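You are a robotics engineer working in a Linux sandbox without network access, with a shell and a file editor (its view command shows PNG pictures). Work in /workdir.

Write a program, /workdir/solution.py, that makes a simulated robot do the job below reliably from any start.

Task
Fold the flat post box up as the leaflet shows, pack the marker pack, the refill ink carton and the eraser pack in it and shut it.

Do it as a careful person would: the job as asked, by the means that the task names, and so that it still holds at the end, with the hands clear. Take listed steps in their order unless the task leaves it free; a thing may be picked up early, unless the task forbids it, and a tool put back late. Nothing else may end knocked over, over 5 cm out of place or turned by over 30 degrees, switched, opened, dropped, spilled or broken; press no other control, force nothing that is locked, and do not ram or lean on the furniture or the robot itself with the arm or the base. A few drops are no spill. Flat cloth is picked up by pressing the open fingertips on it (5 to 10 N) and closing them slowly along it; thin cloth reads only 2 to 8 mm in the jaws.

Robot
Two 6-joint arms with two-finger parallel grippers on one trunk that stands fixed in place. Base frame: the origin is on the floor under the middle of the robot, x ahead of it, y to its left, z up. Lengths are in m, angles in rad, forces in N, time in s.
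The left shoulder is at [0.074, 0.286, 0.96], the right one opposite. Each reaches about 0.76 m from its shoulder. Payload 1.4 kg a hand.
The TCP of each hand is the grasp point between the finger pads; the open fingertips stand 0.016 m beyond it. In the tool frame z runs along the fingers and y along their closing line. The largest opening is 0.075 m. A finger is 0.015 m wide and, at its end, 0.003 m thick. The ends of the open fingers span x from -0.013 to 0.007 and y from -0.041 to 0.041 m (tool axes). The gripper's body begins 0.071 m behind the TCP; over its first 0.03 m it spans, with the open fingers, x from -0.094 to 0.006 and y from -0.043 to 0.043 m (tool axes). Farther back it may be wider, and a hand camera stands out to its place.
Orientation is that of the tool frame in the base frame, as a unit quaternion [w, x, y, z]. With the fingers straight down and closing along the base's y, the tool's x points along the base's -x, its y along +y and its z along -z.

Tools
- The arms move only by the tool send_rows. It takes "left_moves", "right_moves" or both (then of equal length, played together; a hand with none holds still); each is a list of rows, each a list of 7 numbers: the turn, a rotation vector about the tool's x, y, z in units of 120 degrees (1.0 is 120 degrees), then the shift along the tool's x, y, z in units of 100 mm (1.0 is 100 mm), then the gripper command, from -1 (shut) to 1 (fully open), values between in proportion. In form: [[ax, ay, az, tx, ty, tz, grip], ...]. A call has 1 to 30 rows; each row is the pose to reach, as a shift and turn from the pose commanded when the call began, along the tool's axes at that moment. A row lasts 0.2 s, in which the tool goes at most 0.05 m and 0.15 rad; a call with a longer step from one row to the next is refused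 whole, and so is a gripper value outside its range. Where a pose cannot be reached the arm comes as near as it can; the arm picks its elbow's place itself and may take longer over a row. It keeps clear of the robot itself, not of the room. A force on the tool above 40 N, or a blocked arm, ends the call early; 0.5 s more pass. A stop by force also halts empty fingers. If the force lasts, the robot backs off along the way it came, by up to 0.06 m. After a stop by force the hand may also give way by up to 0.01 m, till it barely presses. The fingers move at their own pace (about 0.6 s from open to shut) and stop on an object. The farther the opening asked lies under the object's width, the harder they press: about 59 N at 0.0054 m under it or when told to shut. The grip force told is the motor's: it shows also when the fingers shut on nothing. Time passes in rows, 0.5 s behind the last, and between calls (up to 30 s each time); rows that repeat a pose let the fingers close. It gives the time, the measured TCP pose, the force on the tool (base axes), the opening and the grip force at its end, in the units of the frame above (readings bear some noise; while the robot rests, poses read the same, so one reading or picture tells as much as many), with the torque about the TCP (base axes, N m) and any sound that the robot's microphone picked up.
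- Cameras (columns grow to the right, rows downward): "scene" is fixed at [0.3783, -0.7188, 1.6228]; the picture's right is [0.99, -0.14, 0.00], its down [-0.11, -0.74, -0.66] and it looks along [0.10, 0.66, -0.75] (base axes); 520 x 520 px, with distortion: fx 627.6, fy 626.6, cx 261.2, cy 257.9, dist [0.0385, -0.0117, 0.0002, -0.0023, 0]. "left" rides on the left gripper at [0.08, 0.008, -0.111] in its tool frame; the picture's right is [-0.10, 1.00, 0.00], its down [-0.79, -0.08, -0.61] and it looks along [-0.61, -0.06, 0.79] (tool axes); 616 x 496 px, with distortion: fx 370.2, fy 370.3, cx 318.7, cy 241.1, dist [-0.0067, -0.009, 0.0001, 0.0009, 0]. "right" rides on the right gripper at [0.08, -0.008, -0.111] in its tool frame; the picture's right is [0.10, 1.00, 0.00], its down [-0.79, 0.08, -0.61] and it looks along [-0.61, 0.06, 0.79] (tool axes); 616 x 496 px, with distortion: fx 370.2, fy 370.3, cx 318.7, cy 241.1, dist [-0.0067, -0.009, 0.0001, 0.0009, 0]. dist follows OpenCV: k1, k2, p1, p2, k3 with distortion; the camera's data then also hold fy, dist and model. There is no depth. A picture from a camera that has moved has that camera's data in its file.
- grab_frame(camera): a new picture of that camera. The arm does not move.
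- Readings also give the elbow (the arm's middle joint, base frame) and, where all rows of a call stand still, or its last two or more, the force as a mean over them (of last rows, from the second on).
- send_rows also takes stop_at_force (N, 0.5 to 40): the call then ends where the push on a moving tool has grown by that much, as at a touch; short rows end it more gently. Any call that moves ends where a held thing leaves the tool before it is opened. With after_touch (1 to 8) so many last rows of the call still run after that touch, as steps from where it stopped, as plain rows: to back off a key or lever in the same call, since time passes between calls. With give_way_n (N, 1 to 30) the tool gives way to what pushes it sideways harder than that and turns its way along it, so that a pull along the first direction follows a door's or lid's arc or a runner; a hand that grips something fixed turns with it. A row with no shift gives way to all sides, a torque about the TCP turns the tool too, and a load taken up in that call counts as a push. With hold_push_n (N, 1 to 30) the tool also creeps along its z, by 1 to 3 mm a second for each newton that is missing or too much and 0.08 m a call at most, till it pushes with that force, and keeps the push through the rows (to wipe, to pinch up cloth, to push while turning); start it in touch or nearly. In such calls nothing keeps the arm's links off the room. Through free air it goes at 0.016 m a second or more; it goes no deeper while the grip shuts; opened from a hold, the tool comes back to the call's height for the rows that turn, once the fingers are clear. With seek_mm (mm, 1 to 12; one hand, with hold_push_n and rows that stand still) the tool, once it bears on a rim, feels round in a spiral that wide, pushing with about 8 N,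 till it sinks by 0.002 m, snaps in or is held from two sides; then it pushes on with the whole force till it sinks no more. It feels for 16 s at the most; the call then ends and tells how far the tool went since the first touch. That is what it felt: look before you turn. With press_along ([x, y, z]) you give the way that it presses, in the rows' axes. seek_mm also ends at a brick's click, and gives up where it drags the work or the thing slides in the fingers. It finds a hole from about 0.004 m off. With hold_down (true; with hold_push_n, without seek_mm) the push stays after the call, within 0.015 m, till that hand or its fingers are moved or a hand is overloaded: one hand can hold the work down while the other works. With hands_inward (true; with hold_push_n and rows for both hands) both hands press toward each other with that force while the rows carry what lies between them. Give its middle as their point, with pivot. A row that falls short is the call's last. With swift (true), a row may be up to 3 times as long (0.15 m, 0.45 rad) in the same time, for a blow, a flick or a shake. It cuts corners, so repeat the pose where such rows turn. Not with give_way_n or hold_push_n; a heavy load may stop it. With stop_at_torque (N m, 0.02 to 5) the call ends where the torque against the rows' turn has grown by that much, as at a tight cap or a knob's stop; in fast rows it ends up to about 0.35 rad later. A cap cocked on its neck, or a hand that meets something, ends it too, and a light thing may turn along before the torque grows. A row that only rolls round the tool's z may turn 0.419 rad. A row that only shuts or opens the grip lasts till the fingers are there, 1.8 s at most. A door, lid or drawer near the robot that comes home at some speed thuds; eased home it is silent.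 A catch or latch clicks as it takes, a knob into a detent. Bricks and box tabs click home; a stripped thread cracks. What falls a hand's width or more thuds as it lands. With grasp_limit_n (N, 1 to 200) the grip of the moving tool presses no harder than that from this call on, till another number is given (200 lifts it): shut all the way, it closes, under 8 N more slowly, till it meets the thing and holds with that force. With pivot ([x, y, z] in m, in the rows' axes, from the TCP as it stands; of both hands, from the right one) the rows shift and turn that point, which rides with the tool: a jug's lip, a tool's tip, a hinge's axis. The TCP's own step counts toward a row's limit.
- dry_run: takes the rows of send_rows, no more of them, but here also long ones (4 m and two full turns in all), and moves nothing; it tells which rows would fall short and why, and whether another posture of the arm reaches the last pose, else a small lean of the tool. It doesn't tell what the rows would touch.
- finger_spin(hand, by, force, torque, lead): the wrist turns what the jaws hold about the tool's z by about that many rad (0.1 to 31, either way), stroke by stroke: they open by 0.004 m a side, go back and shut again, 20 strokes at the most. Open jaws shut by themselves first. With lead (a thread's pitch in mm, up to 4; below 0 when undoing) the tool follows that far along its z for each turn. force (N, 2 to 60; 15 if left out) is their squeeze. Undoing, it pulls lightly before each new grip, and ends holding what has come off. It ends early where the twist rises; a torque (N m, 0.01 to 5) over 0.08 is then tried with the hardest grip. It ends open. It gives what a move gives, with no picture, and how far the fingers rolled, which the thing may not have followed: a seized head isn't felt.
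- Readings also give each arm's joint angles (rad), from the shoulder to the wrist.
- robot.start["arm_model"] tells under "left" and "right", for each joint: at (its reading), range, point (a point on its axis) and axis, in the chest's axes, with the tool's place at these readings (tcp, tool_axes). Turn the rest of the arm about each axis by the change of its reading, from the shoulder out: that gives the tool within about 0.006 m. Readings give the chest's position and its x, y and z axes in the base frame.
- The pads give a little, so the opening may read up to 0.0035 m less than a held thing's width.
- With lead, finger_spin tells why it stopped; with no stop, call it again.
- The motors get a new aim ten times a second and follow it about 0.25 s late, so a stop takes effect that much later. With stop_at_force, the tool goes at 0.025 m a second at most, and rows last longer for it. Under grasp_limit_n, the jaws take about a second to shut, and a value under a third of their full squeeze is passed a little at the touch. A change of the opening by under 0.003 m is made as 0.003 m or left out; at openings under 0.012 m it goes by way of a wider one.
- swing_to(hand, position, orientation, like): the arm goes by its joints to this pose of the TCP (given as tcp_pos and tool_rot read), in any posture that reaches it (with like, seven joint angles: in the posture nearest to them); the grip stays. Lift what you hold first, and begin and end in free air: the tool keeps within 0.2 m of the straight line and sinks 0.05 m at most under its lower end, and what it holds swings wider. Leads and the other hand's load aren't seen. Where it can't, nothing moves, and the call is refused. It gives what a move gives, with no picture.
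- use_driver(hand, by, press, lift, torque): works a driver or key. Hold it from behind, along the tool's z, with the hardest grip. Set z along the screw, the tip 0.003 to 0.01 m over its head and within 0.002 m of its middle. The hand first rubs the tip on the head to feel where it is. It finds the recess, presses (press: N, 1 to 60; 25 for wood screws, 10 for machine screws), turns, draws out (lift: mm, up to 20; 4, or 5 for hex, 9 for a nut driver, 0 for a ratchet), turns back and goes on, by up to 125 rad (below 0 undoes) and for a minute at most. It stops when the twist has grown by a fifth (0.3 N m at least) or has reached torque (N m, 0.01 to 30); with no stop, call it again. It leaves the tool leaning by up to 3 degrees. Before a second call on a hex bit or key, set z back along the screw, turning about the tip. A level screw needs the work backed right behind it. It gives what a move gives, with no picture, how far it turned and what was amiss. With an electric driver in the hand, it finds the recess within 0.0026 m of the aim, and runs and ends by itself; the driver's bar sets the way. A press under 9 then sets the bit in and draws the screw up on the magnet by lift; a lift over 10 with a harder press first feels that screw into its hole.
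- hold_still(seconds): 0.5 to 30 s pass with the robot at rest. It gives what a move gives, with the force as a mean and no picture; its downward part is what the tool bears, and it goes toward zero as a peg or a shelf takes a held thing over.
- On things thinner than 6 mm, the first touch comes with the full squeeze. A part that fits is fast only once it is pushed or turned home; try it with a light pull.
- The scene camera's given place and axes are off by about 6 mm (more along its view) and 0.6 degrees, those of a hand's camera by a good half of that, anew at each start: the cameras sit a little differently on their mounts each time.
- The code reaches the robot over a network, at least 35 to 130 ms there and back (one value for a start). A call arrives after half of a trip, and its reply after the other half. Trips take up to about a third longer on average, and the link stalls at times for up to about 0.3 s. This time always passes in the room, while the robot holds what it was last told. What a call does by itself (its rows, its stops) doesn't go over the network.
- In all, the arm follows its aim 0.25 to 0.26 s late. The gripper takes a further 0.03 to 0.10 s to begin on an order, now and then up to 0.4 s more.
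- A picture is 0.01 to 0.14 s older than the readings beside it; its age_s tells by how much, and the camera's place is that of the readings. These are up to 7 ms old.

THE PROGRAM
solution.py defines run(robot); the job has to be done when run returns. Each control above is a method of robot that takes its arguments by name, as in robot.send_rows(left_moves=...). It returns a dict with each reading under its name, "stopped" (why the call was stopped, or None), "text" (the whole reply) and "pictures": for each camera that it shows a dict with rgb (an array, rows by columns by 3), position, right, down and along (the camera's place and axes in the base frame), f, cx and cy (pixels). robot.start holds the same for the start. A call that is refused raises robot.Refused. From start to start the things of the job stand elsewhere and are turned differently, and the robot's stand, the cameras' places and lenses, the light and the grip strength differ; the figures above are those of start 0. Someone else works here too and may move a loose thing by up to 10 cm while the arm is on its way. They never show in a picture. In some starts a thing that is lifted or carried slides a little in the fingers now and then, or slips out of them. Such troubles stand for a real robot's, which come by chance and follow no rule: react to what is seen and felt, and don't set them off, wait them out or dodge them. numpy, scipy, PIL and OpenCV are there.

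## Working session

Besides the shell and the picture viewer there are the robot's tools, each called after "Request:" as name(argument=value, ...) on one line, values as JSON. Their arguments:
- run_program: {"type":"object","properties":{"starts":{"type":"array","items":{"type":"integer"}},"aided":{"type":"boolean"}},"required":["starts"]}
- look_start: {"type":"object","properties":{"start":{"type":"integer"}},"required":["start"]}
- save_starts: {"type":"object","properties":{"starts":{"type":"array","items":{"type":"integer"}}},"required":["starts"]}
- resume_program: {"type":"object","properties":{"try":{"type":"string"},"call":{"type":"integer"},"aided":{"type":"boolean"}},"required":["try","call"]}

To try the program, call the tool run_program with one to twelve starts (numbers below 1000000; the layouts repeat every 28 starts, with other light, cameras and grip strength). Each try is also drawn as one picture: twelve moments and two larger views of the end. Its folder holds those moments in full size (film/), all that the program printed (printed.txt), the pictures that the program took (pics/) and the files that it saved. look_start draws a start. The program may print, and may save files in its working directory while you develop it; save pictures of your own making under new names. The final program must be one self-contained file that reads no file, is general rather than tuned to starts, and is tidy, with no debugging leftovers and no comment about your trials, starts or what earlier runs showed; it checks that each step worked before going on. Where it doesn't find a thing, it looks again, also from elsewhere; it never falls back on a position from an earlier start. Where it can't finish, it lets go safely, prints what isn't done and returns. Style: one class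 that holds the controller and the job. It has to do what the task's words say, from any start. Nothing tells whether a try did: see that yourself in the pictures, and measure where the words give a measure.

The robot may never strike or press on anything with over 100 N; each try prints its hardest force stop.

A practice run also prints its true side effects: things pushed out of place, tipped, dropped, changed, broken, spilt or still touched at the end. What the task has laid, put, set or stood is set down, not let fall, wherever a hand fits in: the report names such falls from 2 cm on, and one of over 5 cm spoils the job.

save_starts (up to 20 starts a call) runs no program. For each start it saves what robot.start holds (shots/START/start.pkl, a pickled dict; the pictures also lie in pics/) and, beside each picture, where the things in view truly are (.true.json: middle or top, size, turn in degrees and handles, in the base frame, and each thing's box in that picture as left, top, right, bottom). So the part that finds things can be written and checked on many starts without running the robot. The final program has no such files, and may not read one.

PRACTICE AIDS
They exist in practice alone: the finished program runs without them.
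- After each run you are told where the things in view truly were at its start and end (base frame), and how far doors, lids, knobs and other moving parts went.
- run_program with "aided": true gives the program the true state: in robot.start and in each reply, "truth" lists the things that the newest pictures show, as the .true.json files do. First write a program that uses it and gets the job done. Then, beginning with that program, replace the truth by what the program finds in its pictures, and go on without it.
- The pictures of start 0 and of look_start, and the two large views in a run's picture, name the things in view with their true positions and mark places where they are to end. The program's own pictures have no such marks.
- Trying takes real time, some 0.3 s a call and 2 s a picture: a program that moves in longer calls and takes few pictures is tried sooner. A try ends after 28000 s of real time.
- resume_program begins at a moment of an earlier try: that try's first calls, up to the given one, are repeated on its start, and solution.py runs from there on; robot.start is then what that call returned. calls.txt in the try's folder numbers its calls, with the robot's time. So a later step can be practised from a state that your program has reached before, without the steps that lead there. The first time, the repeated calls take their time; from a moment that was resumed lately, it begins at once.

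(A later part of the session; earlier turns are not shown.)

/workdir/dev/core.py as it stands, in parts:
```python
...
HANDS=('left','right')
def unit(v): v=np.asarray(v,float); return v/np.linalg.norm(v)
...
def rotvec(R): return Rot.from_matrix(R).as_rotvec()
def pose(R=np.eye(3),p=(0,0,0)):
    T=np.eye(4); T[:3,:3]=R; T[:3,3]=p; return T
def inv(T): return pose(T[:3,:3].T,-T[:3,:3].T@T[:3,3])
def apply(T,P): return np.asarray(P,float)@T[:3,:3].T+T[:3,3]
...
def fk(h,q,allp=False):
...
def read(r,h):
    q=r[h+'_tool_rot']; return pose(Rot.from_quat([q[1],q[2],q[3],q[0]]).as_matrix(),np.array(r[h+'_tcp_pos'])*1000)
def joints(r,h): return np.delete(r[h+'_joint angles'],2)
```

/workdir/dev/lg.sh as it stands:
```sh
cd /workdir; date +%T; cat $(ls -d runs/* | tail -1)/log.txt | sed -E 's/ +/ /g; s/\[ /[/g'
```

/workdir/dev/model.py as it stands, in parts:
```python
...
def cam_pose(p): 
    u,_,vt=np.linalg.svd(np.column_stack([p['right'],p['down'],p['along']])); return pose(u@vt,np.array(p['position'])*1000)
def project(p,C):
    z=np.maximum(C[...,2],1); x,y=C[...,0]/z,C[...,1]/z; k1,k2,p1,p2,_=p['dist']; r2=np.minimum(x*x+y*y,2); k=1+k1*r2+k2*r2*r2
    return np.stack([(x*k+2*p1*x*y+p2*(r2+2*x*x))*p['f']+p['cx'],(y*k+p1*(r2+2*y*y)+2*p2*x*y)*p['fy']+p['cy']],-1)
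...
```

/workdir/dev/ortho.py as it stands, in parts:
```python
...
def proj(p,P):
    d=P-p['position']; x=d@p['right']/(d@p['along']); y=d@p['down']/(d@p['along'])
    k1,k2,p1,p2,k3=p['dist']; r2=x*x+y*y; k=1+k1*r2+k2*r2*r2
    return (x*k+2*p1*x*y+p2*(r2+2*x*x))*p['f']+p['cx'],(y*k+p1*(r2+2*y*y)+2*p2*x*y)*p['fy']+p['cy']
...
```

```bash
sh /workdir/dev/lg.sh
```

```text
09:34:42
2 cal left 161 305 [6.1 -1.3 -0.9] [1.2 -2.3 2.5]
3 l [-29.8 106.6 2.7] e [-4.5 3.2 1.3] F [2 -1 15] w 70 box 441 29 10 
4 l [-28.7 109.1 17.8] e [-3.2 -3.3 4.3] F [-2 3 14] w 52 box 442 26 10 
 sideL 15 0 -> box 442 26 10 
 rest box 442 26 10 
9 cal left 147 288 [5.7 -1.1 0.6] [1.2 -2.2 2.5]
10 l [-27.9 108.3 0.4] e [-3. 4.8 -1. ] F [4 -3 19] w 70 box 441 26 10 
11 l [-26.1 109.1 15.8] e [-1.1 -2.9 2.2] F [2 -1 21] w 50 box 442 24 10 sideL=2
 sideL 22 0 -> box 442 24 10 sideL=2
 rest box 442 23 10 sideL=2
16 cal left 152 290 [6.2 -1.2 0.6] [1.2 -2.2 2.5]
17 l [-30.8 108.7 -0.7] e [-5.2 5.4 -2.1] F [4 -2 28] w 70 box 442 23 10 sideL=2
18 l [-29. 113.1 15.3] e [-3.8 1.1 1.7] F [1 2 27] w 52 box 443 22 11 sideL=32
 sideL 30 0 -> box 443 22 11 sideL=32
 rest box 443 21 11 sideL=12
25 cal right 152 276 [4. -3.4 -4.1] [-0.2 -0.8 2.9]
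26 r [-25. -105.7 5.4] e [-0.5 1.3 4. ] F [6 -3 12] w 70 box 442 24 10 sideL=12
27 r [-25.2 -105.9 20.8] e [-1.8 14. 7.4] F [-6 -7 13] w 52 box 441 34 9 sideL=12
 sideR 12 6 -> box 441 34 9 sideL=12
 !! margin right -0.054 (array([0.6, 1.2, 0.8, 1.3, 1.9, 0.4]), np.float64(0.18956821680889357))
```

```bash
cd /workdir; cat > dev/show.py <<'EOF'
"""show.py run n [n ...] : tiles recorded pictures into v/a.png"""
import sys,pickle,glob,os,numpy as np,cv2
run=sorted(glob.glob('/workdir/runs/%s*'%(sys.argv[1] if sys.argv[1]!='-' else '')))[-1]
rec=pickle.load(open(run+'/rec.pkl','rb')); P={r['n']:r for r in rec if 'pic' in r}; print(list(P))
if os.path.exists('/workdir/v/a.png'): os.remove('/workdir/v/a.png')
ims=[cv2.resize(P[int(n)]['pic']['rgb'],(616,496)) for n in sys.argv[2:]]
while len(ims)>1 and len(ims)%2: ims.append(ims[0]*0)
im=ims[0] if len(ims)==1 else np.vstack([np.hstack(ims[i:i+2]) for i in range(0,len(ims),2)])
cv2.imwrite('/workdir/v/a.png',im[...,::-1])
EOF
python3 dev/show.py - 19 25
```

```text
[2, 5, 7, 9, 12, 14, 16, 19, 21, 25, 28]
```

View /workdir/v/a.png

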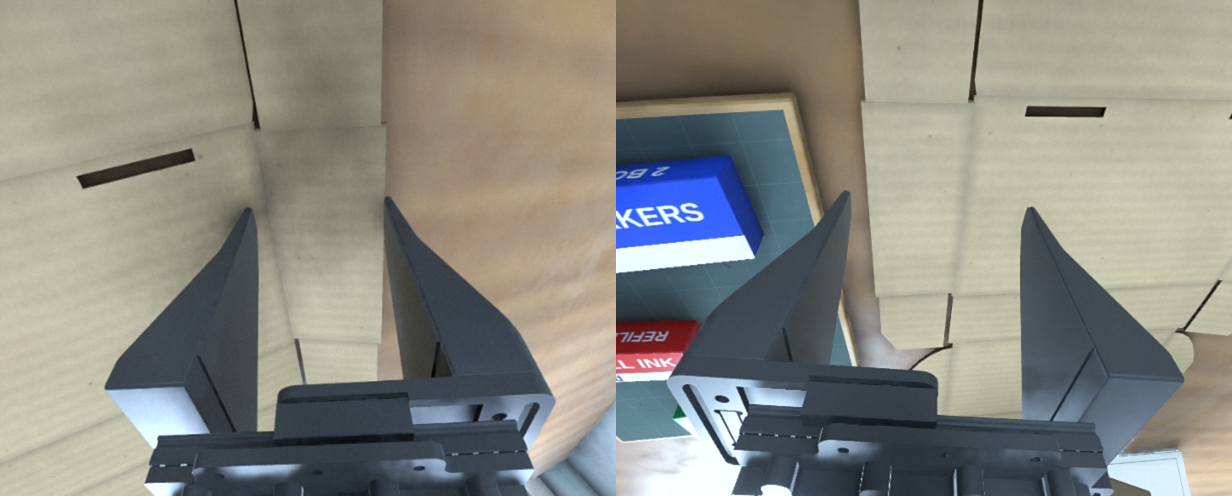

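View /workdir/v/all0.png

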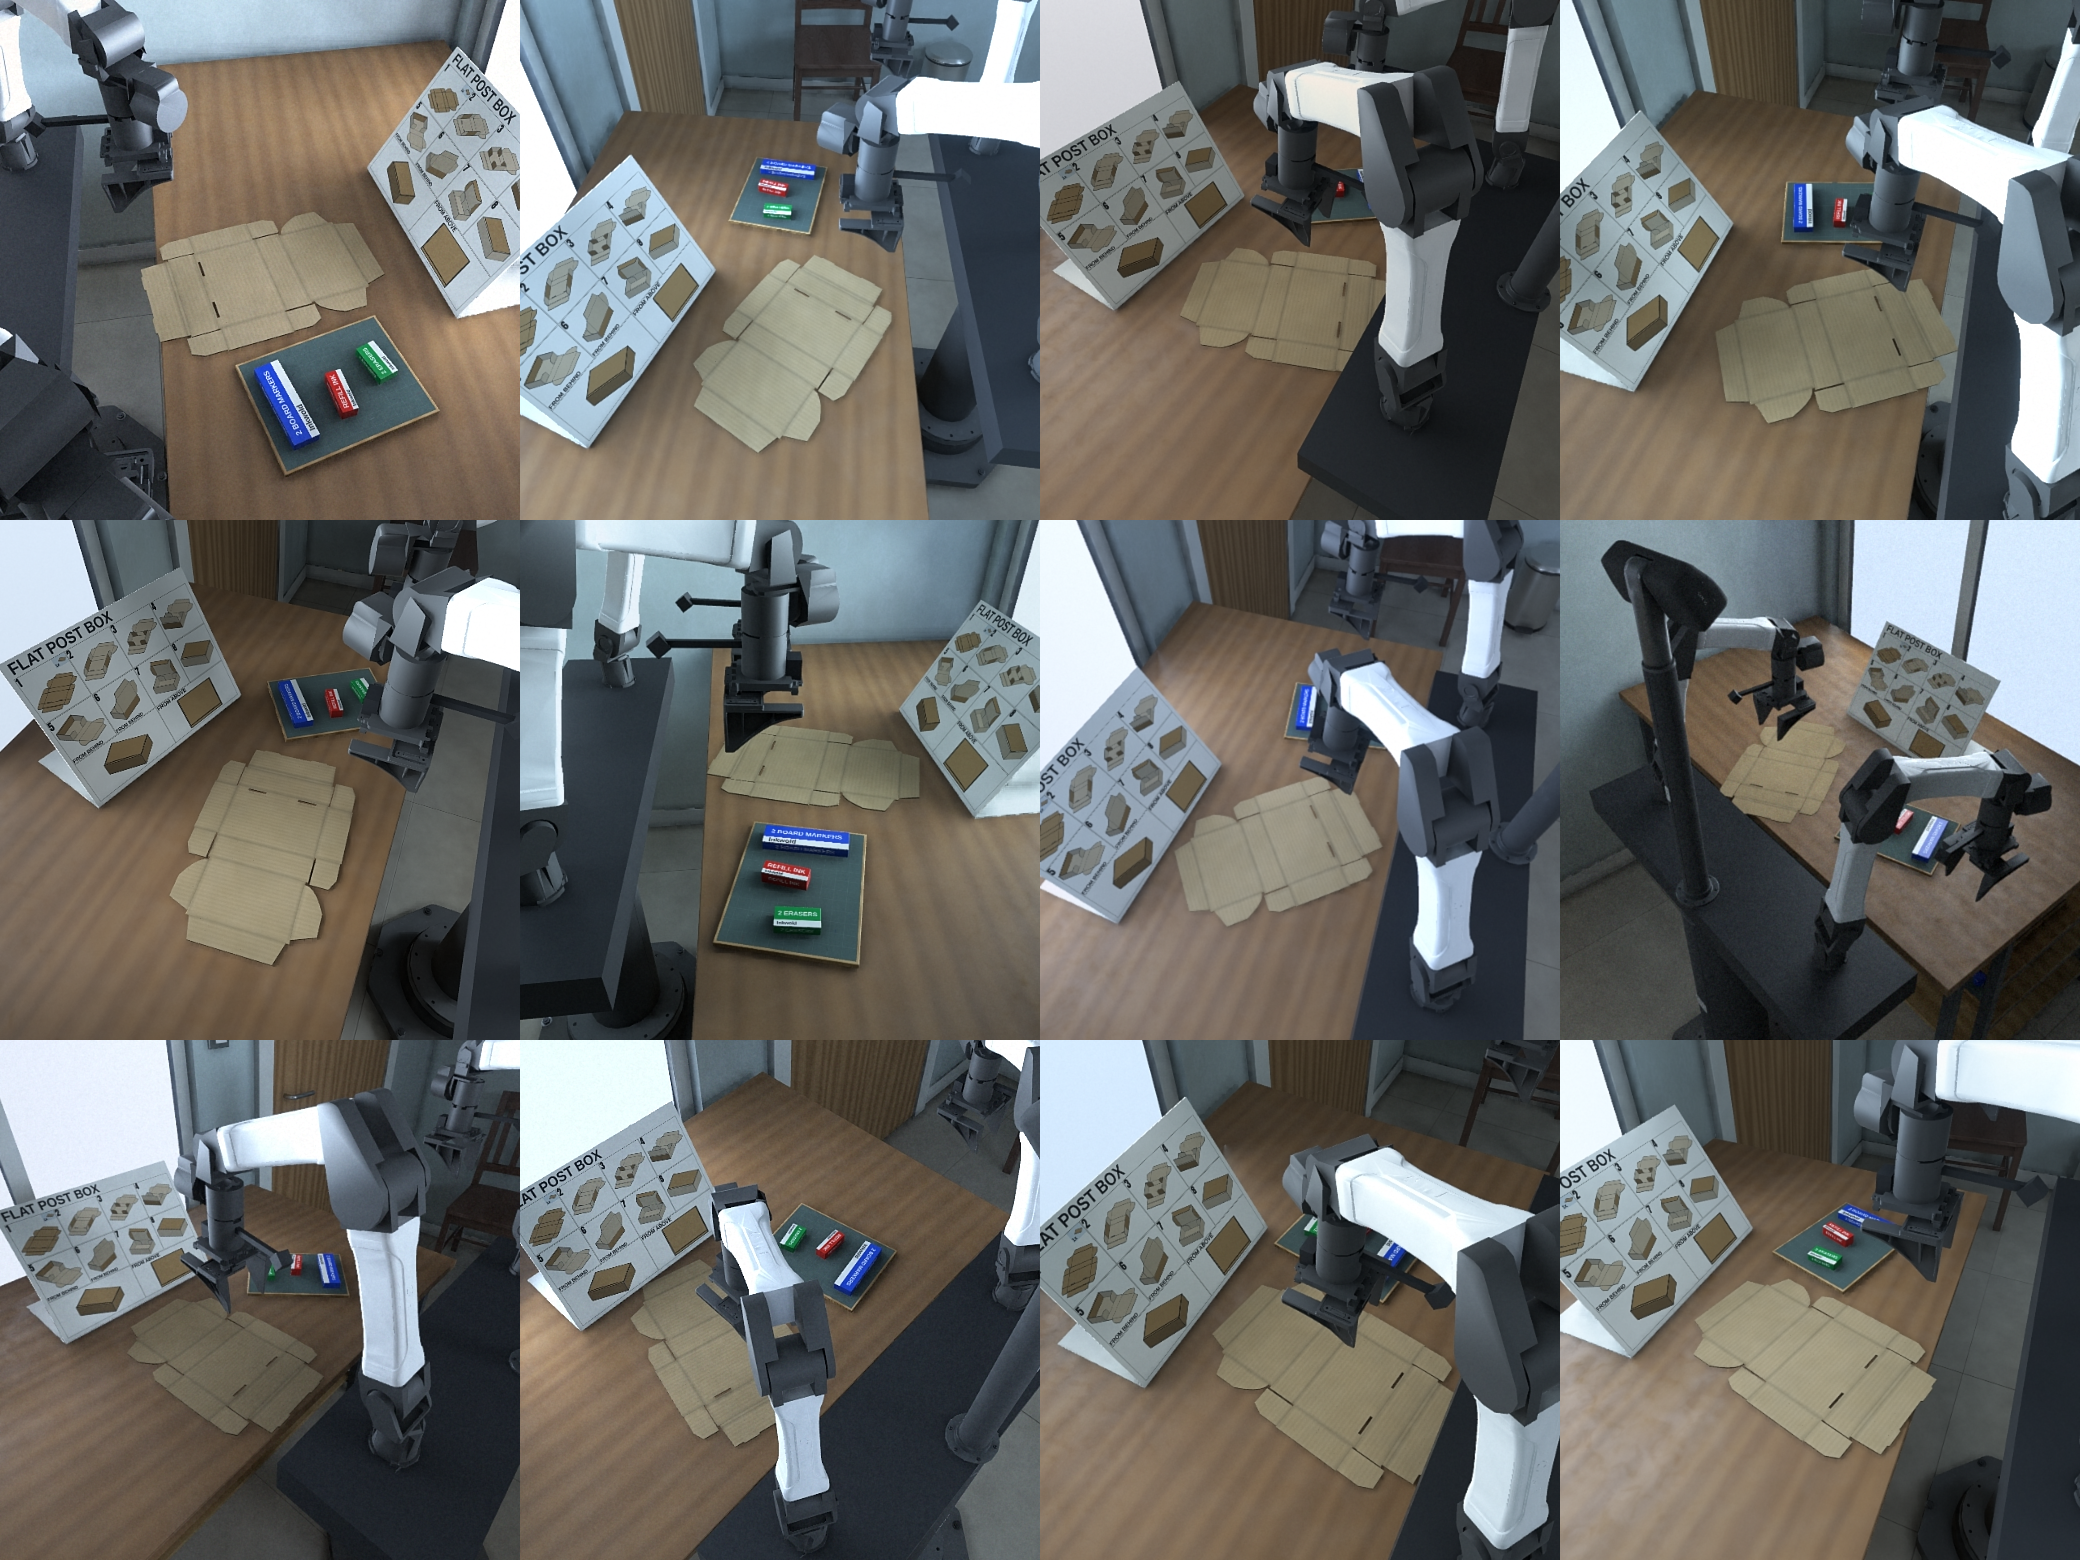

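View /workdir/v/all12.png

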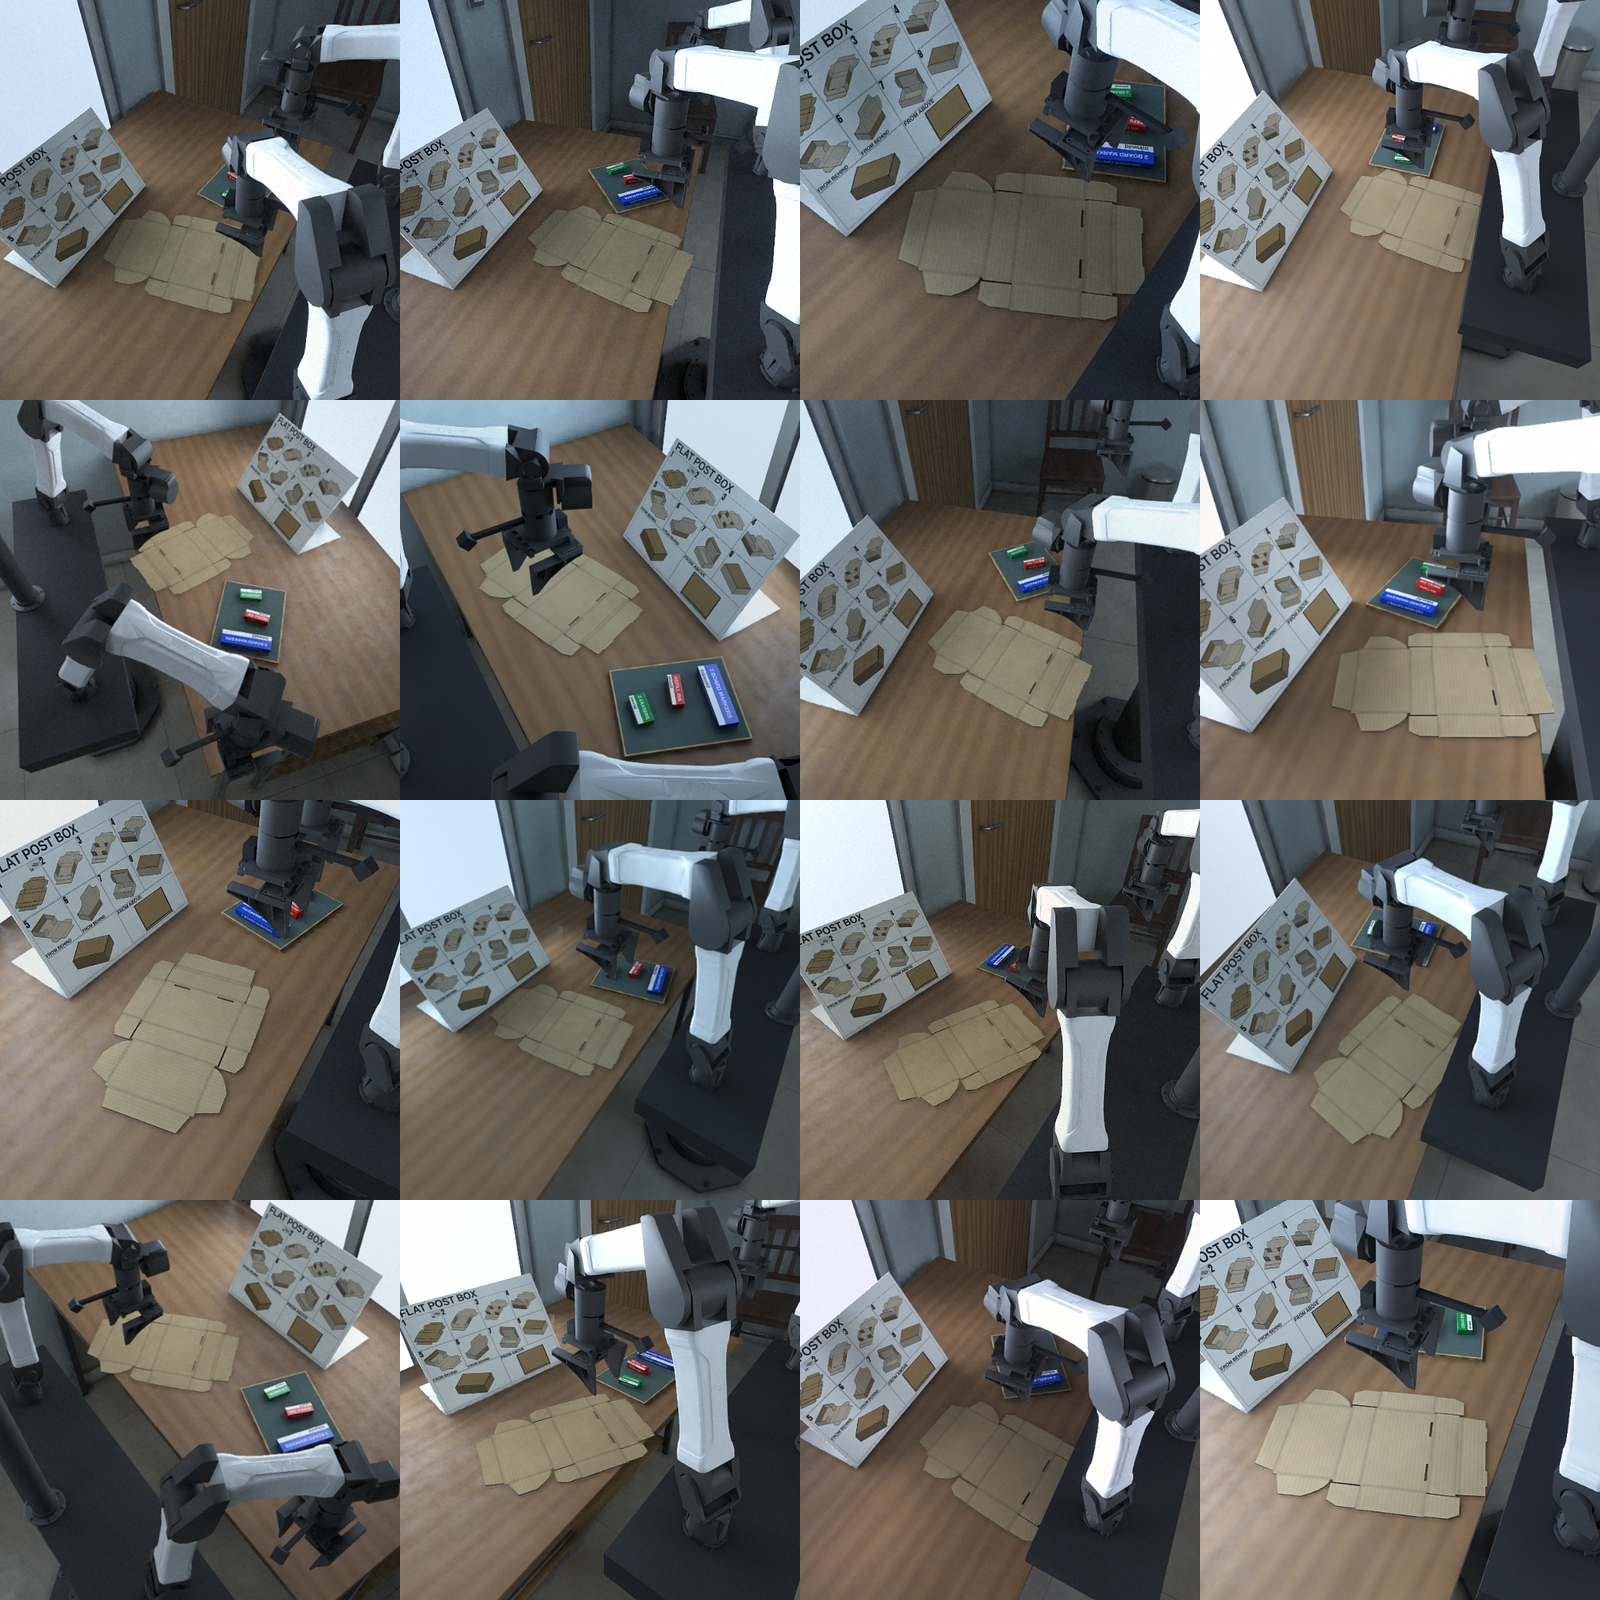

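```bash
cd /workdir; cat dev/ortho.py; python3 -c "
import json,collections
c=collections.Counter()
for s in range(28):
  for cam in ('scene','left','right'):
    for t in json.load(open(f'shots/{s}/pics/000_{cam}.true.json'))['things']: c[t['name']]+=1
print(c)"
```

```text
import json,pickle,numpy as np,cv2
S=3.0 # px/mm
U0,U1,V0=-180,280,155
us=np.arange(U0,U1,1/S); vs=np.arange(V0,-V0,-1/S)
UU,VV=np.meshgrid(us,vs)
def proj(p,P):
    d=P-p['position']; x=d@p['right']/(d@p['along']); y=d@p['down']/(d@p['along'])
    k1,k2,p1,p2,k3=p['dist']; r2=x*x+y*y; k=1+k1*r2+k2*r2*r2
    return (x*k+2*p1*x*y+p2*(r2+2*x*x))*p['f']+p['cx'],(y*k+p1*(r2+2*y*y)+2*p2*x*y)*p['fy']+p['cy']
def boxpose(s):
  T={}
  for c in ['scene','left','right']:
    for t in json.load(open(f'/workdir/shots/{s}/pics/000_{c}.true.json'))['things']: T[t['name']]=t
  b=T['flat post box']; c=np.array(b['centre'])
  P=[T[n][k] for n in ['flat post box '+x for x in ['inner wall','wall top','front wall','back wall','lid','lid flap']] if n in T for k in ['centre','pivot']]
  P=np.array(P+[c])[:,:2]
  u=np.linalg.svd(P-P.mean(0))[2][0]
  a=np.radians(b['yaw']+90)
  if u@[np.cos(a),np.sin(a)]<0: u=-u
  return c,np.arctan2(u[1],u[0]),T
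if __name__=='__main__':
  ims=[]
  for s in [4,0,1,11,13,14,18,19,20,21,25,27,8,16]:
    d=pickle.load(open(f'shots/{s}/start.pkl','rb')); p=d['pictures']['scene']; c,a,_=boxpose(s)
    P=np.stack([c[0]+(UU*np.cos(a)-VV*np.sin(a))/1000,c[1]+(UU*np.sin(a)+VV*np.cos(a))/1000,0*UU+0.743],-1)
    x,y=proj(p,P); im=cv2.remap(p['rgb'],x.astype('f4'),y.astype('f4'),cv2.INTER_CUBIC).astype('f4')
    im/=np.median(im[400:530,450:650].reshape(-1,3),0); ims.append(im)
  def ft(im):
    b=cv2.GaussianBlur(im,(0,0),2)+0.01; g=np.exp(-((b[...,1]/b[...,0]-1)/0.08)**2-((b[...,2]/b[...,0]-1)/0.2)**2); return cv2.GaussianBlur(g,(0,0),2)-cv2.GaussianBlur(g,(0,0),15)
  ref=ft(ims[0]); out=[];Ws=[]
  for it in range(2):
    out=[];Ws=[]
    for im in ims:
      f=ft(im); r=cv2.matchTemplate(cv2.copyMakeBorder(f,90,90,90,90,0),ref,cv2.TM_CCORR); y,x=np.unravel_index(r.argmax(),r.shape)
      W=np.array([[1,0,x-90],[0,1,y-90]],'f4')
      cc,W=cv2.findTransformECC(ref,f,W,cv2.MOTION_AFFINE,(3,40,1e-5),None,1); Ws.append(np.vstack([W,[0,0,1]]))
    M=np.linalg.inv(np.mean(Ws,0))
    out=[cv2.warpAffine(im,(W@M)[:2],im.shape[1::-1],flags=cv2.INTER_LINEAR|cv2.WARP_INVERSE_MAP,borderMode=cv2.BORDER_REPLICATE) for im,W in zip(ims,Ws)]
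    m=np.median(out,0); ref=ft(m)
  np.save('dev/ortho.npy',m)
  o=np.clip(m*[190,175,140],0,255).astype('u1')
  for u in range(-180,280,20):
    x=int((u-U0)*S); cv2.line(o,(x,0),(x,8),(255,255,255)); cv2.putText(o,str(u),(x-10,20),0,0.35,(255,255,255))
  for v in range(-140,150,20):
    y=int((V0-v)*S); cv2.line(o,(0,y),(8,y),(255,255,255)); cv2.putText(o,str(v),(10,y+3),0,0.35,(255,255,255))
  cv2.imwrite('v/a.png',o[...,::-1])
Counter({'flat post box': 84, 'marker pack': 84, 'flat post box inside': 84, 'refill ink carton': 84, 'eraser pack': 84, 'flat post box wall top': 84, 'flat post box front wall': 84, 'flat post box left side': 84, 'flat post box back wall': 84, 'flat post box left back ear': 84, 'flat post box left front ear': 78, 'flat post box right side': 78, 'flat post box inner wall': 75, 'flat post box right front ear': 75, 'flat post box right back ear': 69, 'flat post box lid': 54, 'goods work board': 27, 'flat post box left lid wing': 24, 'flat post box right lid wing': 15, 'flat post box lid flap': 9})
```

```bash
cd /workdir; rm -f v/a.png; cat > /tmp/m.py <<'EOF'
import sys; sys.path.insert(0,'dev')
from ortho import *
xs=np.arange(900,0,-5.); ys=np.arange(700,-450,-5.); Y,X=np.meshgrid(ys,xs); T=[]
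for s in range(28):
    p=pickle.load(open(f'shots/{s}/start.pkl','rb'))['pictures']['scene']
    x,y=proj(p,np.stack([X/1000,Y/1000,0*X+.74],-1)); im=cv2.remap(cv2.GaussianBlur(p['rgb'],(0,0),1),x.astype('f4'),y.astype('f4'),1)
    im=np.clip(im*1.3,0,255).astype('u1'); g=im.copy(); g[::20]=255; g[:,::20]=255; g[120]=(255,0,0); g[:,140]=(255,0,0); im=(im*.7+g*.3).astype('u1')
    cv2.putText(im,str(s),(2,14),0,.5,(255,255,0),2); T.append(im)
cv2.imwrite('v/a.png',np.vstack([np.hstack(T[i:i+7]) for i in range(0,28,7)])[...,::-1])
EOF
python3 /tmp/m.py
```

```text
(no output)
```

View /workdir/v/a.png

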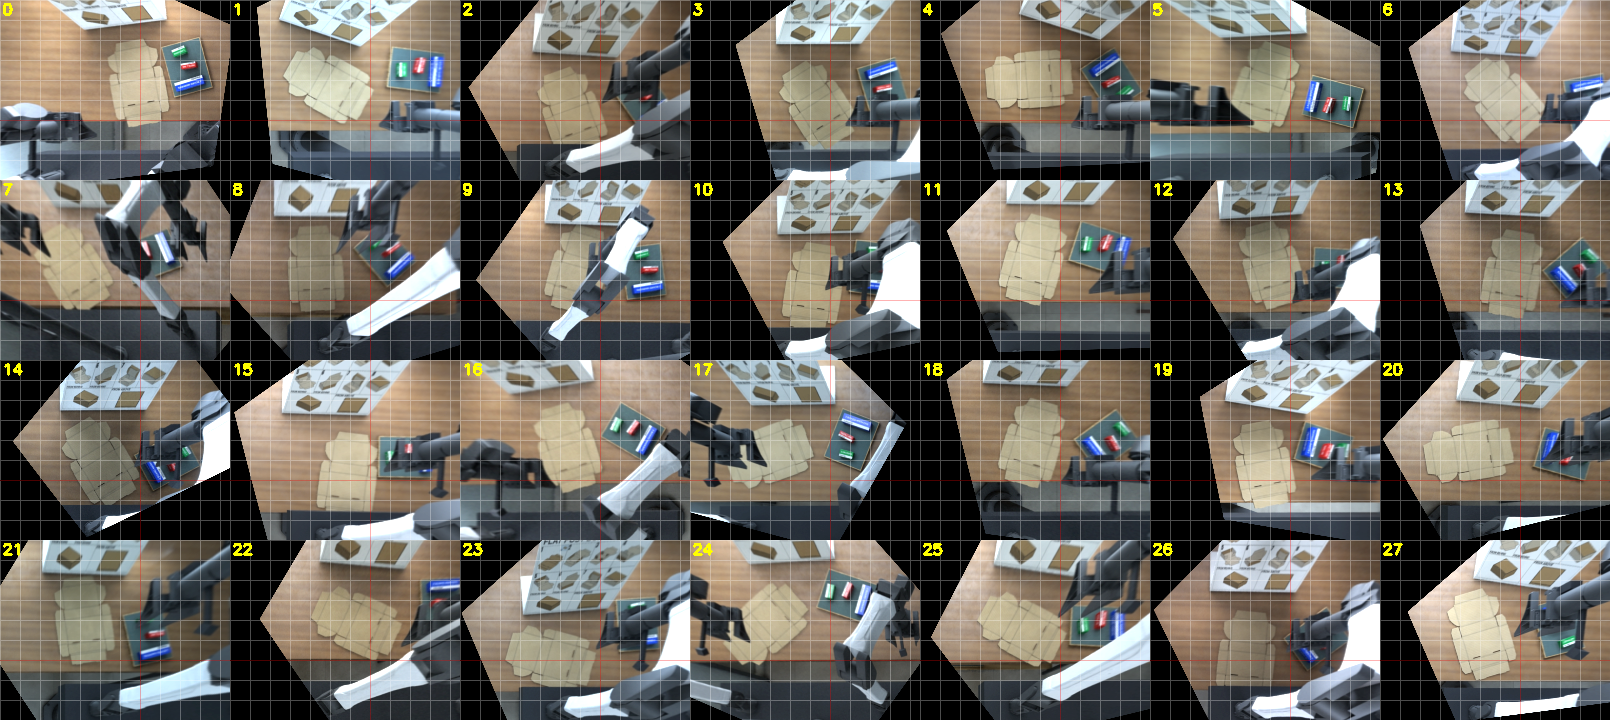

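```bash
cd /workdir; rm -f v/a.png; cat > /tmp/f.py <<'EOF'
exec(open('dev/core.py').read()); exec(open('dev/model.py').read())
rec=pickle.load(open('runs/015_start0/rec.pkl','rb')); P={r['n']:r for r in rec if 'pic' in r}; out=[]
for n in (2,25):
    r=P[n]; h=r['cam']; p=r['pic']; X=inv(read(r['last'],h))@cam_pose(p); g=r['last'][h+'_gripper_width']*1000; print(g,X[:3,3])
    for s in (-1,1):
        K=5; im=cv2.resize(p['rgb'],None,fx=K,fy=K,interpolation=cv2.INTER_CUBIC)
        pr=lambda Q:((project(p,apply(inv(X),np.array(Q,float)*[1,s,1]+[0,s*g/2,0]))+.5)*K-.5).round().astype('i4')
        for L,c in (([(7,0,16),(7,0,-55)],(255,0,0)),([(7,0,16),(7,1.5,16),(7,5.5,-18),(7,22.5,-55)],(0,255,0)),([(7,0,16),(-3.5,0,16),(-38,0,-19),(-55,0,-28)],(255,255,0))): cv2.polylines(im,[pr(L)],0,c)
        x,y=pr([(7,0,16)])[0]; out.append(im[y-80:y+520,x-170+s*70:x+170+s*70])
cv2.imwrite('v/a.png',np.hstack(out)[...,::-1])
EOF
python3 /tmp/f.py
```

```text
75.0 [  79.5    6.7 -110.2]
72.0 [  80.6   -6.8 -111.1]
```

View /workdir/v/a.png

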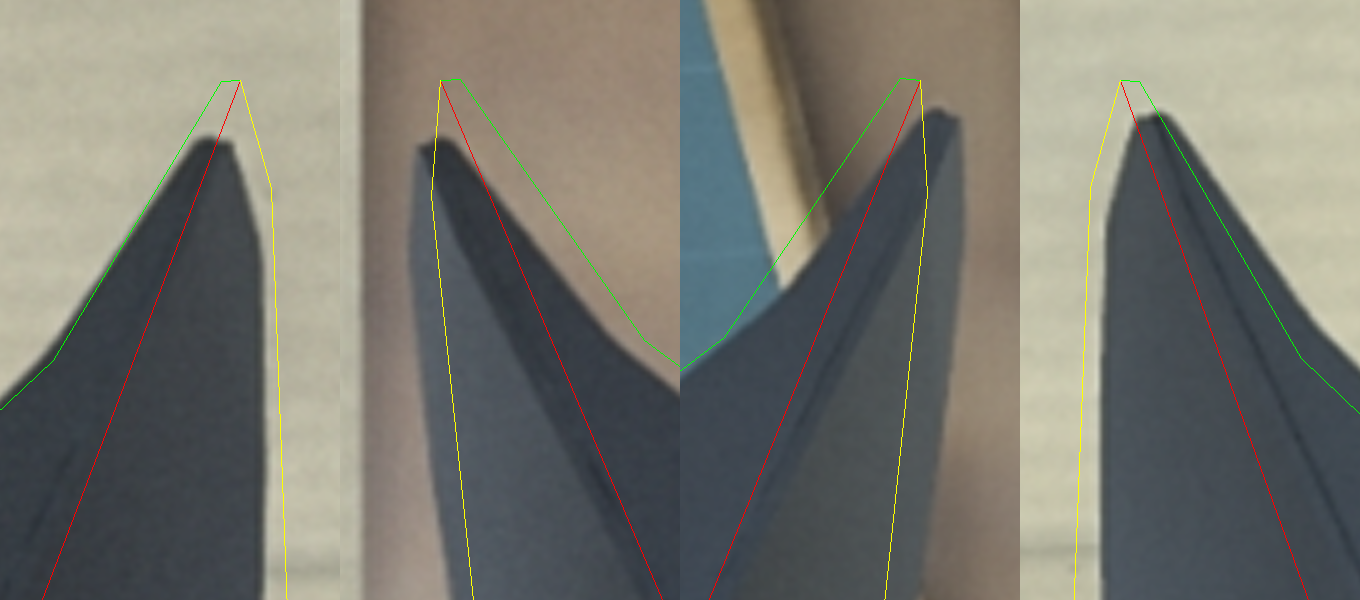

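```bash
cd /workdir; cat > /tmp/f.py <<'EOF'
exec(open('dev/core.py').read()); exec(open('dev/model.py').read())
from scipy.optimize import least_squares
def rays(p,x):
    K=np.array([[p['f'],0,p['cx']],[0,p['fy'],p['cy']],[0,0,1]]); u=cv2.undistortPoints(np.array(x,float)[:,None],K,np.array(p['dist']))[:,0]; return np.c_[u,np.ones(len(u))]
rec=pickle.load(open('runs/015_start0/rec.pkl','rb')); r=[r for r in rec if r['n']==2][0]; p=r['pic']
st=pickle.load(open('shots/0/start.pkl','rb')); X=inv(read(st,'left'))@cam_pose(st['pictures']['left']); print(X[:3,3], st['left_tool_rot'], st['left_gripper_width'])
X0=inv(read(r['last'],'left'))@cam_pose(p)
ap=project(p,apply(inv(X0),[(7,-37.5,16),(7,37.5,16)]))+np.array([(233-240,142-80),(417-440,146-80)])/5
A=np.array([(7,-37.5,16),(7,37.5,16)]); d=least_squares(lambda d:(project(p,apply(inv(X),A-d))-ap).ravel(),np.zeros(3)); print(d.x,d.fun)
o=X[:3,3]+d.x; g=p['rgb'][...,0].astype(float)
for s,a in zip((-1,1),ap):
    for dy in (3,8,14,20,28,40,55,70,90,110,130):
        y=int(round(a[1]+dy)); row=g[y]; x0=int(a[0]+s*(1+dy*.2)); res=[]
        for dr in (-s,s):
            x=x0
            while row[x]<88 and 2<x<612: x+=dr
            lo,hi=row[x-3*dr],row[x+2*dr]; xs=np.arange(x-3*dr,x+3*dr,dr); e=xs[-1]+dr*.5-dr*((row[xs]-lo)/(hi-lo)).sum()
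            v=X[:3,:3]@rays(p,[(e,y)])[0]; t=(s*37.5-o[1])/v[1] if dr==-s else (7-o[0])/v[0]; res.append(o+v*t-[0,s*37.5,0])
        print(s,dy,*res)
EOF
python3 /tmp/f.py
```

```text
[  80.3    7.3 -110.9] [0.005, 0.0, 1.0, 0.004] 0.075
[4.1 1.1 1.5] [ 0.   0.4 -0.  -0.3]
-1 3 [ 6.1  0.  15.6] [ 7.  -3.7 14.9]
-1 8 [ 3.5  0.  15.8] [ 7.  -4.4 11.4]
-1 14 [ 0.6  0.  15.7] [ 7.  -5.1  7.4]
-1 20 [-2.3  0.  15.5] [ 7.  -5.7  3.6]
-1 28 [-4.9  0.  13.4] [ 7.  -6.6 -1.3]
-1 40 [-8.2  0.   9.5] [ 7.  -7.9 -8.1]
-1 55 [-12.2   0.    4.6] [  7.  -10.7 -15.8]
-1 70 [-16.1   0.   -0.1] [  7.  -13.7 -22.8]
-1 90 [-20.8   0.   -6.8] [  7.  -17.3 -31.2]
-1 110 [-24.7   0.  -13.7] [  7.  -20.5 -38.8]
-1 130 [-29.2   0.  -19.9] [  7.  -23.4 -45.6]
1 3 [ 6.4  0.  14.5] [ 7.  -0.3 13.6]
1 8 [ 6.6  0.  10.6] [ 7.  -0.9 10.1]
1 14 [7.3 0.  5.3] [ 7.  -0.4  5.8]
1 20 [6.3 0.  2.8] [ 7.  -1.1  1.9]
1 28 [2.7 0.  2.9] [ 7.   6.4 -4.1]
1 40 [-8.1  0.   9.8] [  7.    8.  -11.3]
1 55 [-12.4   0.    5.5] [  7.   11.4 -19.6]
1 70 [-17.2   0.    2. ] [  7.   14.5 -27. ]
1 90 [-21.4   0.   -5.2] [  7.   18.2 -35.8]
1 110 [-25.3   0.  -12. ] [  7.   21.5 -43.5]
1 130 [-29.5   0.  -18.4] [  7.   23.5 -50.3]
```

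```bash
cd /workdir; cat > /tmp/f.py <<'EOF'
exec(open('dev/core.py').read()); exec(open('dev/model.py').read())
from scipy.optimize import least_squares
def outline(k): return np.array([(k[0],0,-19),(k[1],0,16),(7,0,16),(7,k[2],16),(7,k[3],k[4]),(7,k[5],-45)])
def samples(k):
    V=outline(k); P=[];Q=[];S=[]
    for s in (-1,1):
        for a,b,n in zip(V,V[1:],(10,5,3,10,8)):
            for f in np.linspace(.15,.85,n) if n>3 else (.4,.5,.6):
                P.append((a+(b-a)*f+[0,37.5,0])*[1,s,1]); Q.append(unit(b-a)*[1,s,1]*s)
    return np.array(P),np.array(Q)
D=[]
for s in range(28):
    st=pickle.load(open(f'shots/{s}/start.pkl','rb'))
    for h in HANDS:
        p=st['pictures'][h]; X=inv(read(st,h))@cam_pose(p); a=project(p,apply(inv(X),[(7,0,16),(-20,0,0)])).astype(int)
        if all(p['rgb'][y,x,0]>70 and p['rgb'][y,x,0]>p['rgb'][y,x,2] for x,y in a): D.append((s,h,p,X))
print(len(D),[np.mean([X[:3,3] for s,h,p,X in D if h==hh],0) for hh in HANDS],np.std([X[:3,3] for s,h,p,X in D if h=='left'],0))
k=np.array([-29,-3,2.5,7.5,-9,22.]); ds=np.zeros((len(D),3))
for rng in (16,10,6,4,3,2,2):
    obs=[]
    for i,(s,h,p,X) in enumerate(D):
        P,Q=samples(k); Xi=inv(X); x=project(p,apply(Xi,P-ds[i])); t=project(p,apply(Xi,P+Q-ds[i]))-x; n=np.c_[t[:,1],-t[:,0]]/np.linalg.norm(t,axis=1)[:,None]
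        g=cv2.GaussianBlur(p['rgb'][...,0].astype('f4'),(0,0),.7); d=np.arange(-rng-1,rng+1.01,.25); G=(x[:,None]+d[None,:,None]*n[:,None]).astype('f4')
        pr=cv2.remap(g,G[...,0],G[...,1],cv2.INTER_CUBIC); e=pr[:,8:]-pr[:,:-8]; y=x+n*d[4:-4][e.argmax(1)][:,None]; obs.append((y,n))
        ds[i]=least_squares(lambda d:((project(p,apply(Xi,P-d))-y)*n).sum(1),ds[i],loss='soft_l1',f_scale=rng/6).x
    def f(z):
        P=samples(z[:6])[0]; return np.concatenate([((project(p,apply(inv(X),P-d))-y)*n).sum(1) for (s,h,p,X),(y,n),d in zip(D,obs,z[6:].reshape(-1,3))])
    if rng<8: r=least_squares(f,np.r_[k,ds.ravel()],loss='soft_l1',f_scale=.5,max_nfev=15); k=r.x[:6]; ds=r.x[6:].reshape(-1,3); print(rng,k,np.median(np.abs(r.fun)).round(2),ds.mean(0),ds.std(0))
print(np.median(r.fun.reshape(len(D),-1),0)); print([(s,h[0],d) for (s,h,_,_),d in zip(D,ds)][:6])
EOF
python3 /tmp/f.py
```

```text
46 [array([  80.2,    7.9, -110.8]), array([  80.6,   -8. , -111.1])] [0.6 0.7 0.2]
6 [-31.5  -5.4   2.8   7.7 -11.   21.9] 0.3 [1.2 0.4 0.9] [2.6 2.  3.5]
4 [-31.2  -6.    2.7   7.5 -11.   21.8] 0.29 [1.  0.4 1.1] [2.6 2.  3.5]
3 [-31.2  -6.    2.7   7.4 -10.9  21.7] 0.26 [1.  0.4 1.1] [2.6 2.  3.5]
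2 [-31.1  -6.1   2.7   7.4 -11.   21.7] 0.26 [1.  0.4 1.1] [2.6 2.1 3.6]
2 [-31.1  -6.1   2.7   7.5 -11.   21.7] 0.26 [1.  0.4 1.1] [2.7 2.1 3.6]
[ 0.2 -0.  -0.2 -0.2 -0.3 -0.2 -0.3 -0.   0.3  0.5  0.3 -0.   0.   0.   0.3  0.5  0.2 -0.  -0.  -0.2 -0.  -0.1 -0.  -0.   0.   0.   0.   0.   0.1  0.   0.   0.   0.2  0.2  0.1  0.2  0.5  0.4  0.2
  0.  -0.2 -0.3 -0.3 -0.2  0.   0.3 -0.  -0.3 -0.2 -0.3 -0.2  0.1 -0.1 -0.2 -0.   0.   0.   0.   0.   0.  -0.   0.  -0.   0.  -0.  -0.2 -0.1 -0.2 -0.  -0.  -0.3 -0.3]
[(0, 'l', array([3.4, 1.3, 1.7])), (0, 'r', array([ 3.4, -2. , -0.3])), (1, 'l', array([ 1.8,  1.8, -0.2])), (1, 'r', array([ 2.4, -2.1,  1.4])), (2, 'l', array([-0.5,  1.7,  3.4])), (3, 'l', array([5.2, 3.2, 1.2]))]
```

```bash
cd /workdir; cat > /tmp/f2.py <<'EOF'
exec(open('dev/core.py').read()); exec(open('dev/model.py').read())
np.set_printoptions(precision=2)
for h in HANDS:
    A=[];B=[]
    for s in range(28):
        st=pickle.load(open(f'shots/{s}/start.pkl','rb')); C=pose(np.array(st['chest axes']).T,np.array(st['chest position'])*1000)@pose(p=(0,0,-960))
        for L,T in ((A,fk(h,joints(st,h))),(B,read(st,h))):
            X=inv(T)@cam_pose(st['pictures'][h]); L.append(np.r_[X[:3,3],np.degrees(rotvec(X[:3,:3]))])
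    print(h,np.mean(A,0),np.std(A,0),np.std(B,0))
print([ (st['chest position'],st['chest axes'][0]) for st in [pickle.load(open(f'shots/{s}/start.pkl','rb')) for s in (1,2,3)]])
rec=pickle.load(open('runs/015_start0/rec.pkl','rb'))
for r in rec:
    if 'pic' in r and r['cam']=='left':
        X=inv(fk('left',joints(r['last'],'left')))@cam_pose(r['pic']); print(r['n'],X[:3,3],np.degrees(rotvec(X[:3,:3])))
print(rec[0]['last']['text'])
EOF
python3 /tmp/f2.py
```

```text
left [  80.31    7.95 -110.85  -28.43  -31.37   91.77] [0.65 0.69 0.21 0.07 0.08 0.08] [0.63 0.7  0.18 0.1  0.07 0.05]
right [  80.51   -7.92 -111.1   -30.55  -27.71   81.1 ] [0.75 0.78 0.18 0.06 0.06 0.08] [0.71 0.82 0.18 0.08 0.08 0.07]
[([-0.0, 0.0001, 0.9599], [1.0, 0.0, 0.0]), ([0.0001, 0.0, 0.96], [1.0, 0.0, 0.0]), ([0.0, 0.0001, 0.9601], [1.0, 0.0, 0.0])]
2 [  79.68    6.68 -110.38] [-28.51 -31.38  91.76]
5 [  80.61    7.44 -110.9 ] [-28.51 -31.41  91.8 ]
7 [  80.26    7.15 -111.12] [-28.53 -31.44  91.71]
9 [  80.3     7.32 -111.15] [-28.5  -31.39  91.72]
12 [  80.64    7.52 -111.34] [-28.44 -31.35  91.78]
14 [  80.51    7.31 -111.22] [-28.5  -31.4   91.82]
16 [  79.97    7.33 -110.44] [-28.47 -31.31  91.65]
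19 [  80.93    6.83 -111.27] [-28.5  -31.29  91.85]
21 [  80.2     7.38 -111.07] [-28.48 -31.37  91.69]
time: 2.4
left_tcp_pos: [0.3995, 0.1338, 0.7869]
left_tool_rot: [0.009, -0.082, 0.995, -0.055]
left_force: [-9.3, 1.8, 1.8]
left_ft_torque: [0.01, -0.08, 0.01]
left_gripper_width: 0.075
left_grip_force: 0.0
left_joint angles: [0.356, 0.688, 0.0, 1.7, 0.689, 1.478, 0.525]
left_elbow: [0.2361, 0.2349, 1.1641]
right_tcp_pos: [0.2212, -0.5047, 1.0253]
right_tool_rot: [0.002, 0.002, 1.0, -0.006]
right_force: [-0.5, 1.0, 0.0]
right_ft_torque: [0.01, -0.02, 0.04]
right_gripper_width: 0.075
right_grip_force: 0.1
right_joint angles: [-0.78, 0.072, 0.0, 1.571, 1.489, 1.578, -0.777]
right_elbow: [0.0879, -0.3269, 1.2229]
left joints allow a turn about the tool's z of: [2.618, -1.571]
chest position: [-0.0, -0.0, 0.9599]
chest axes: [[1.0, 0.0, 0.0], [0.0, 1.0, 0.0], [0.0, 0.0, 1.0]]
```

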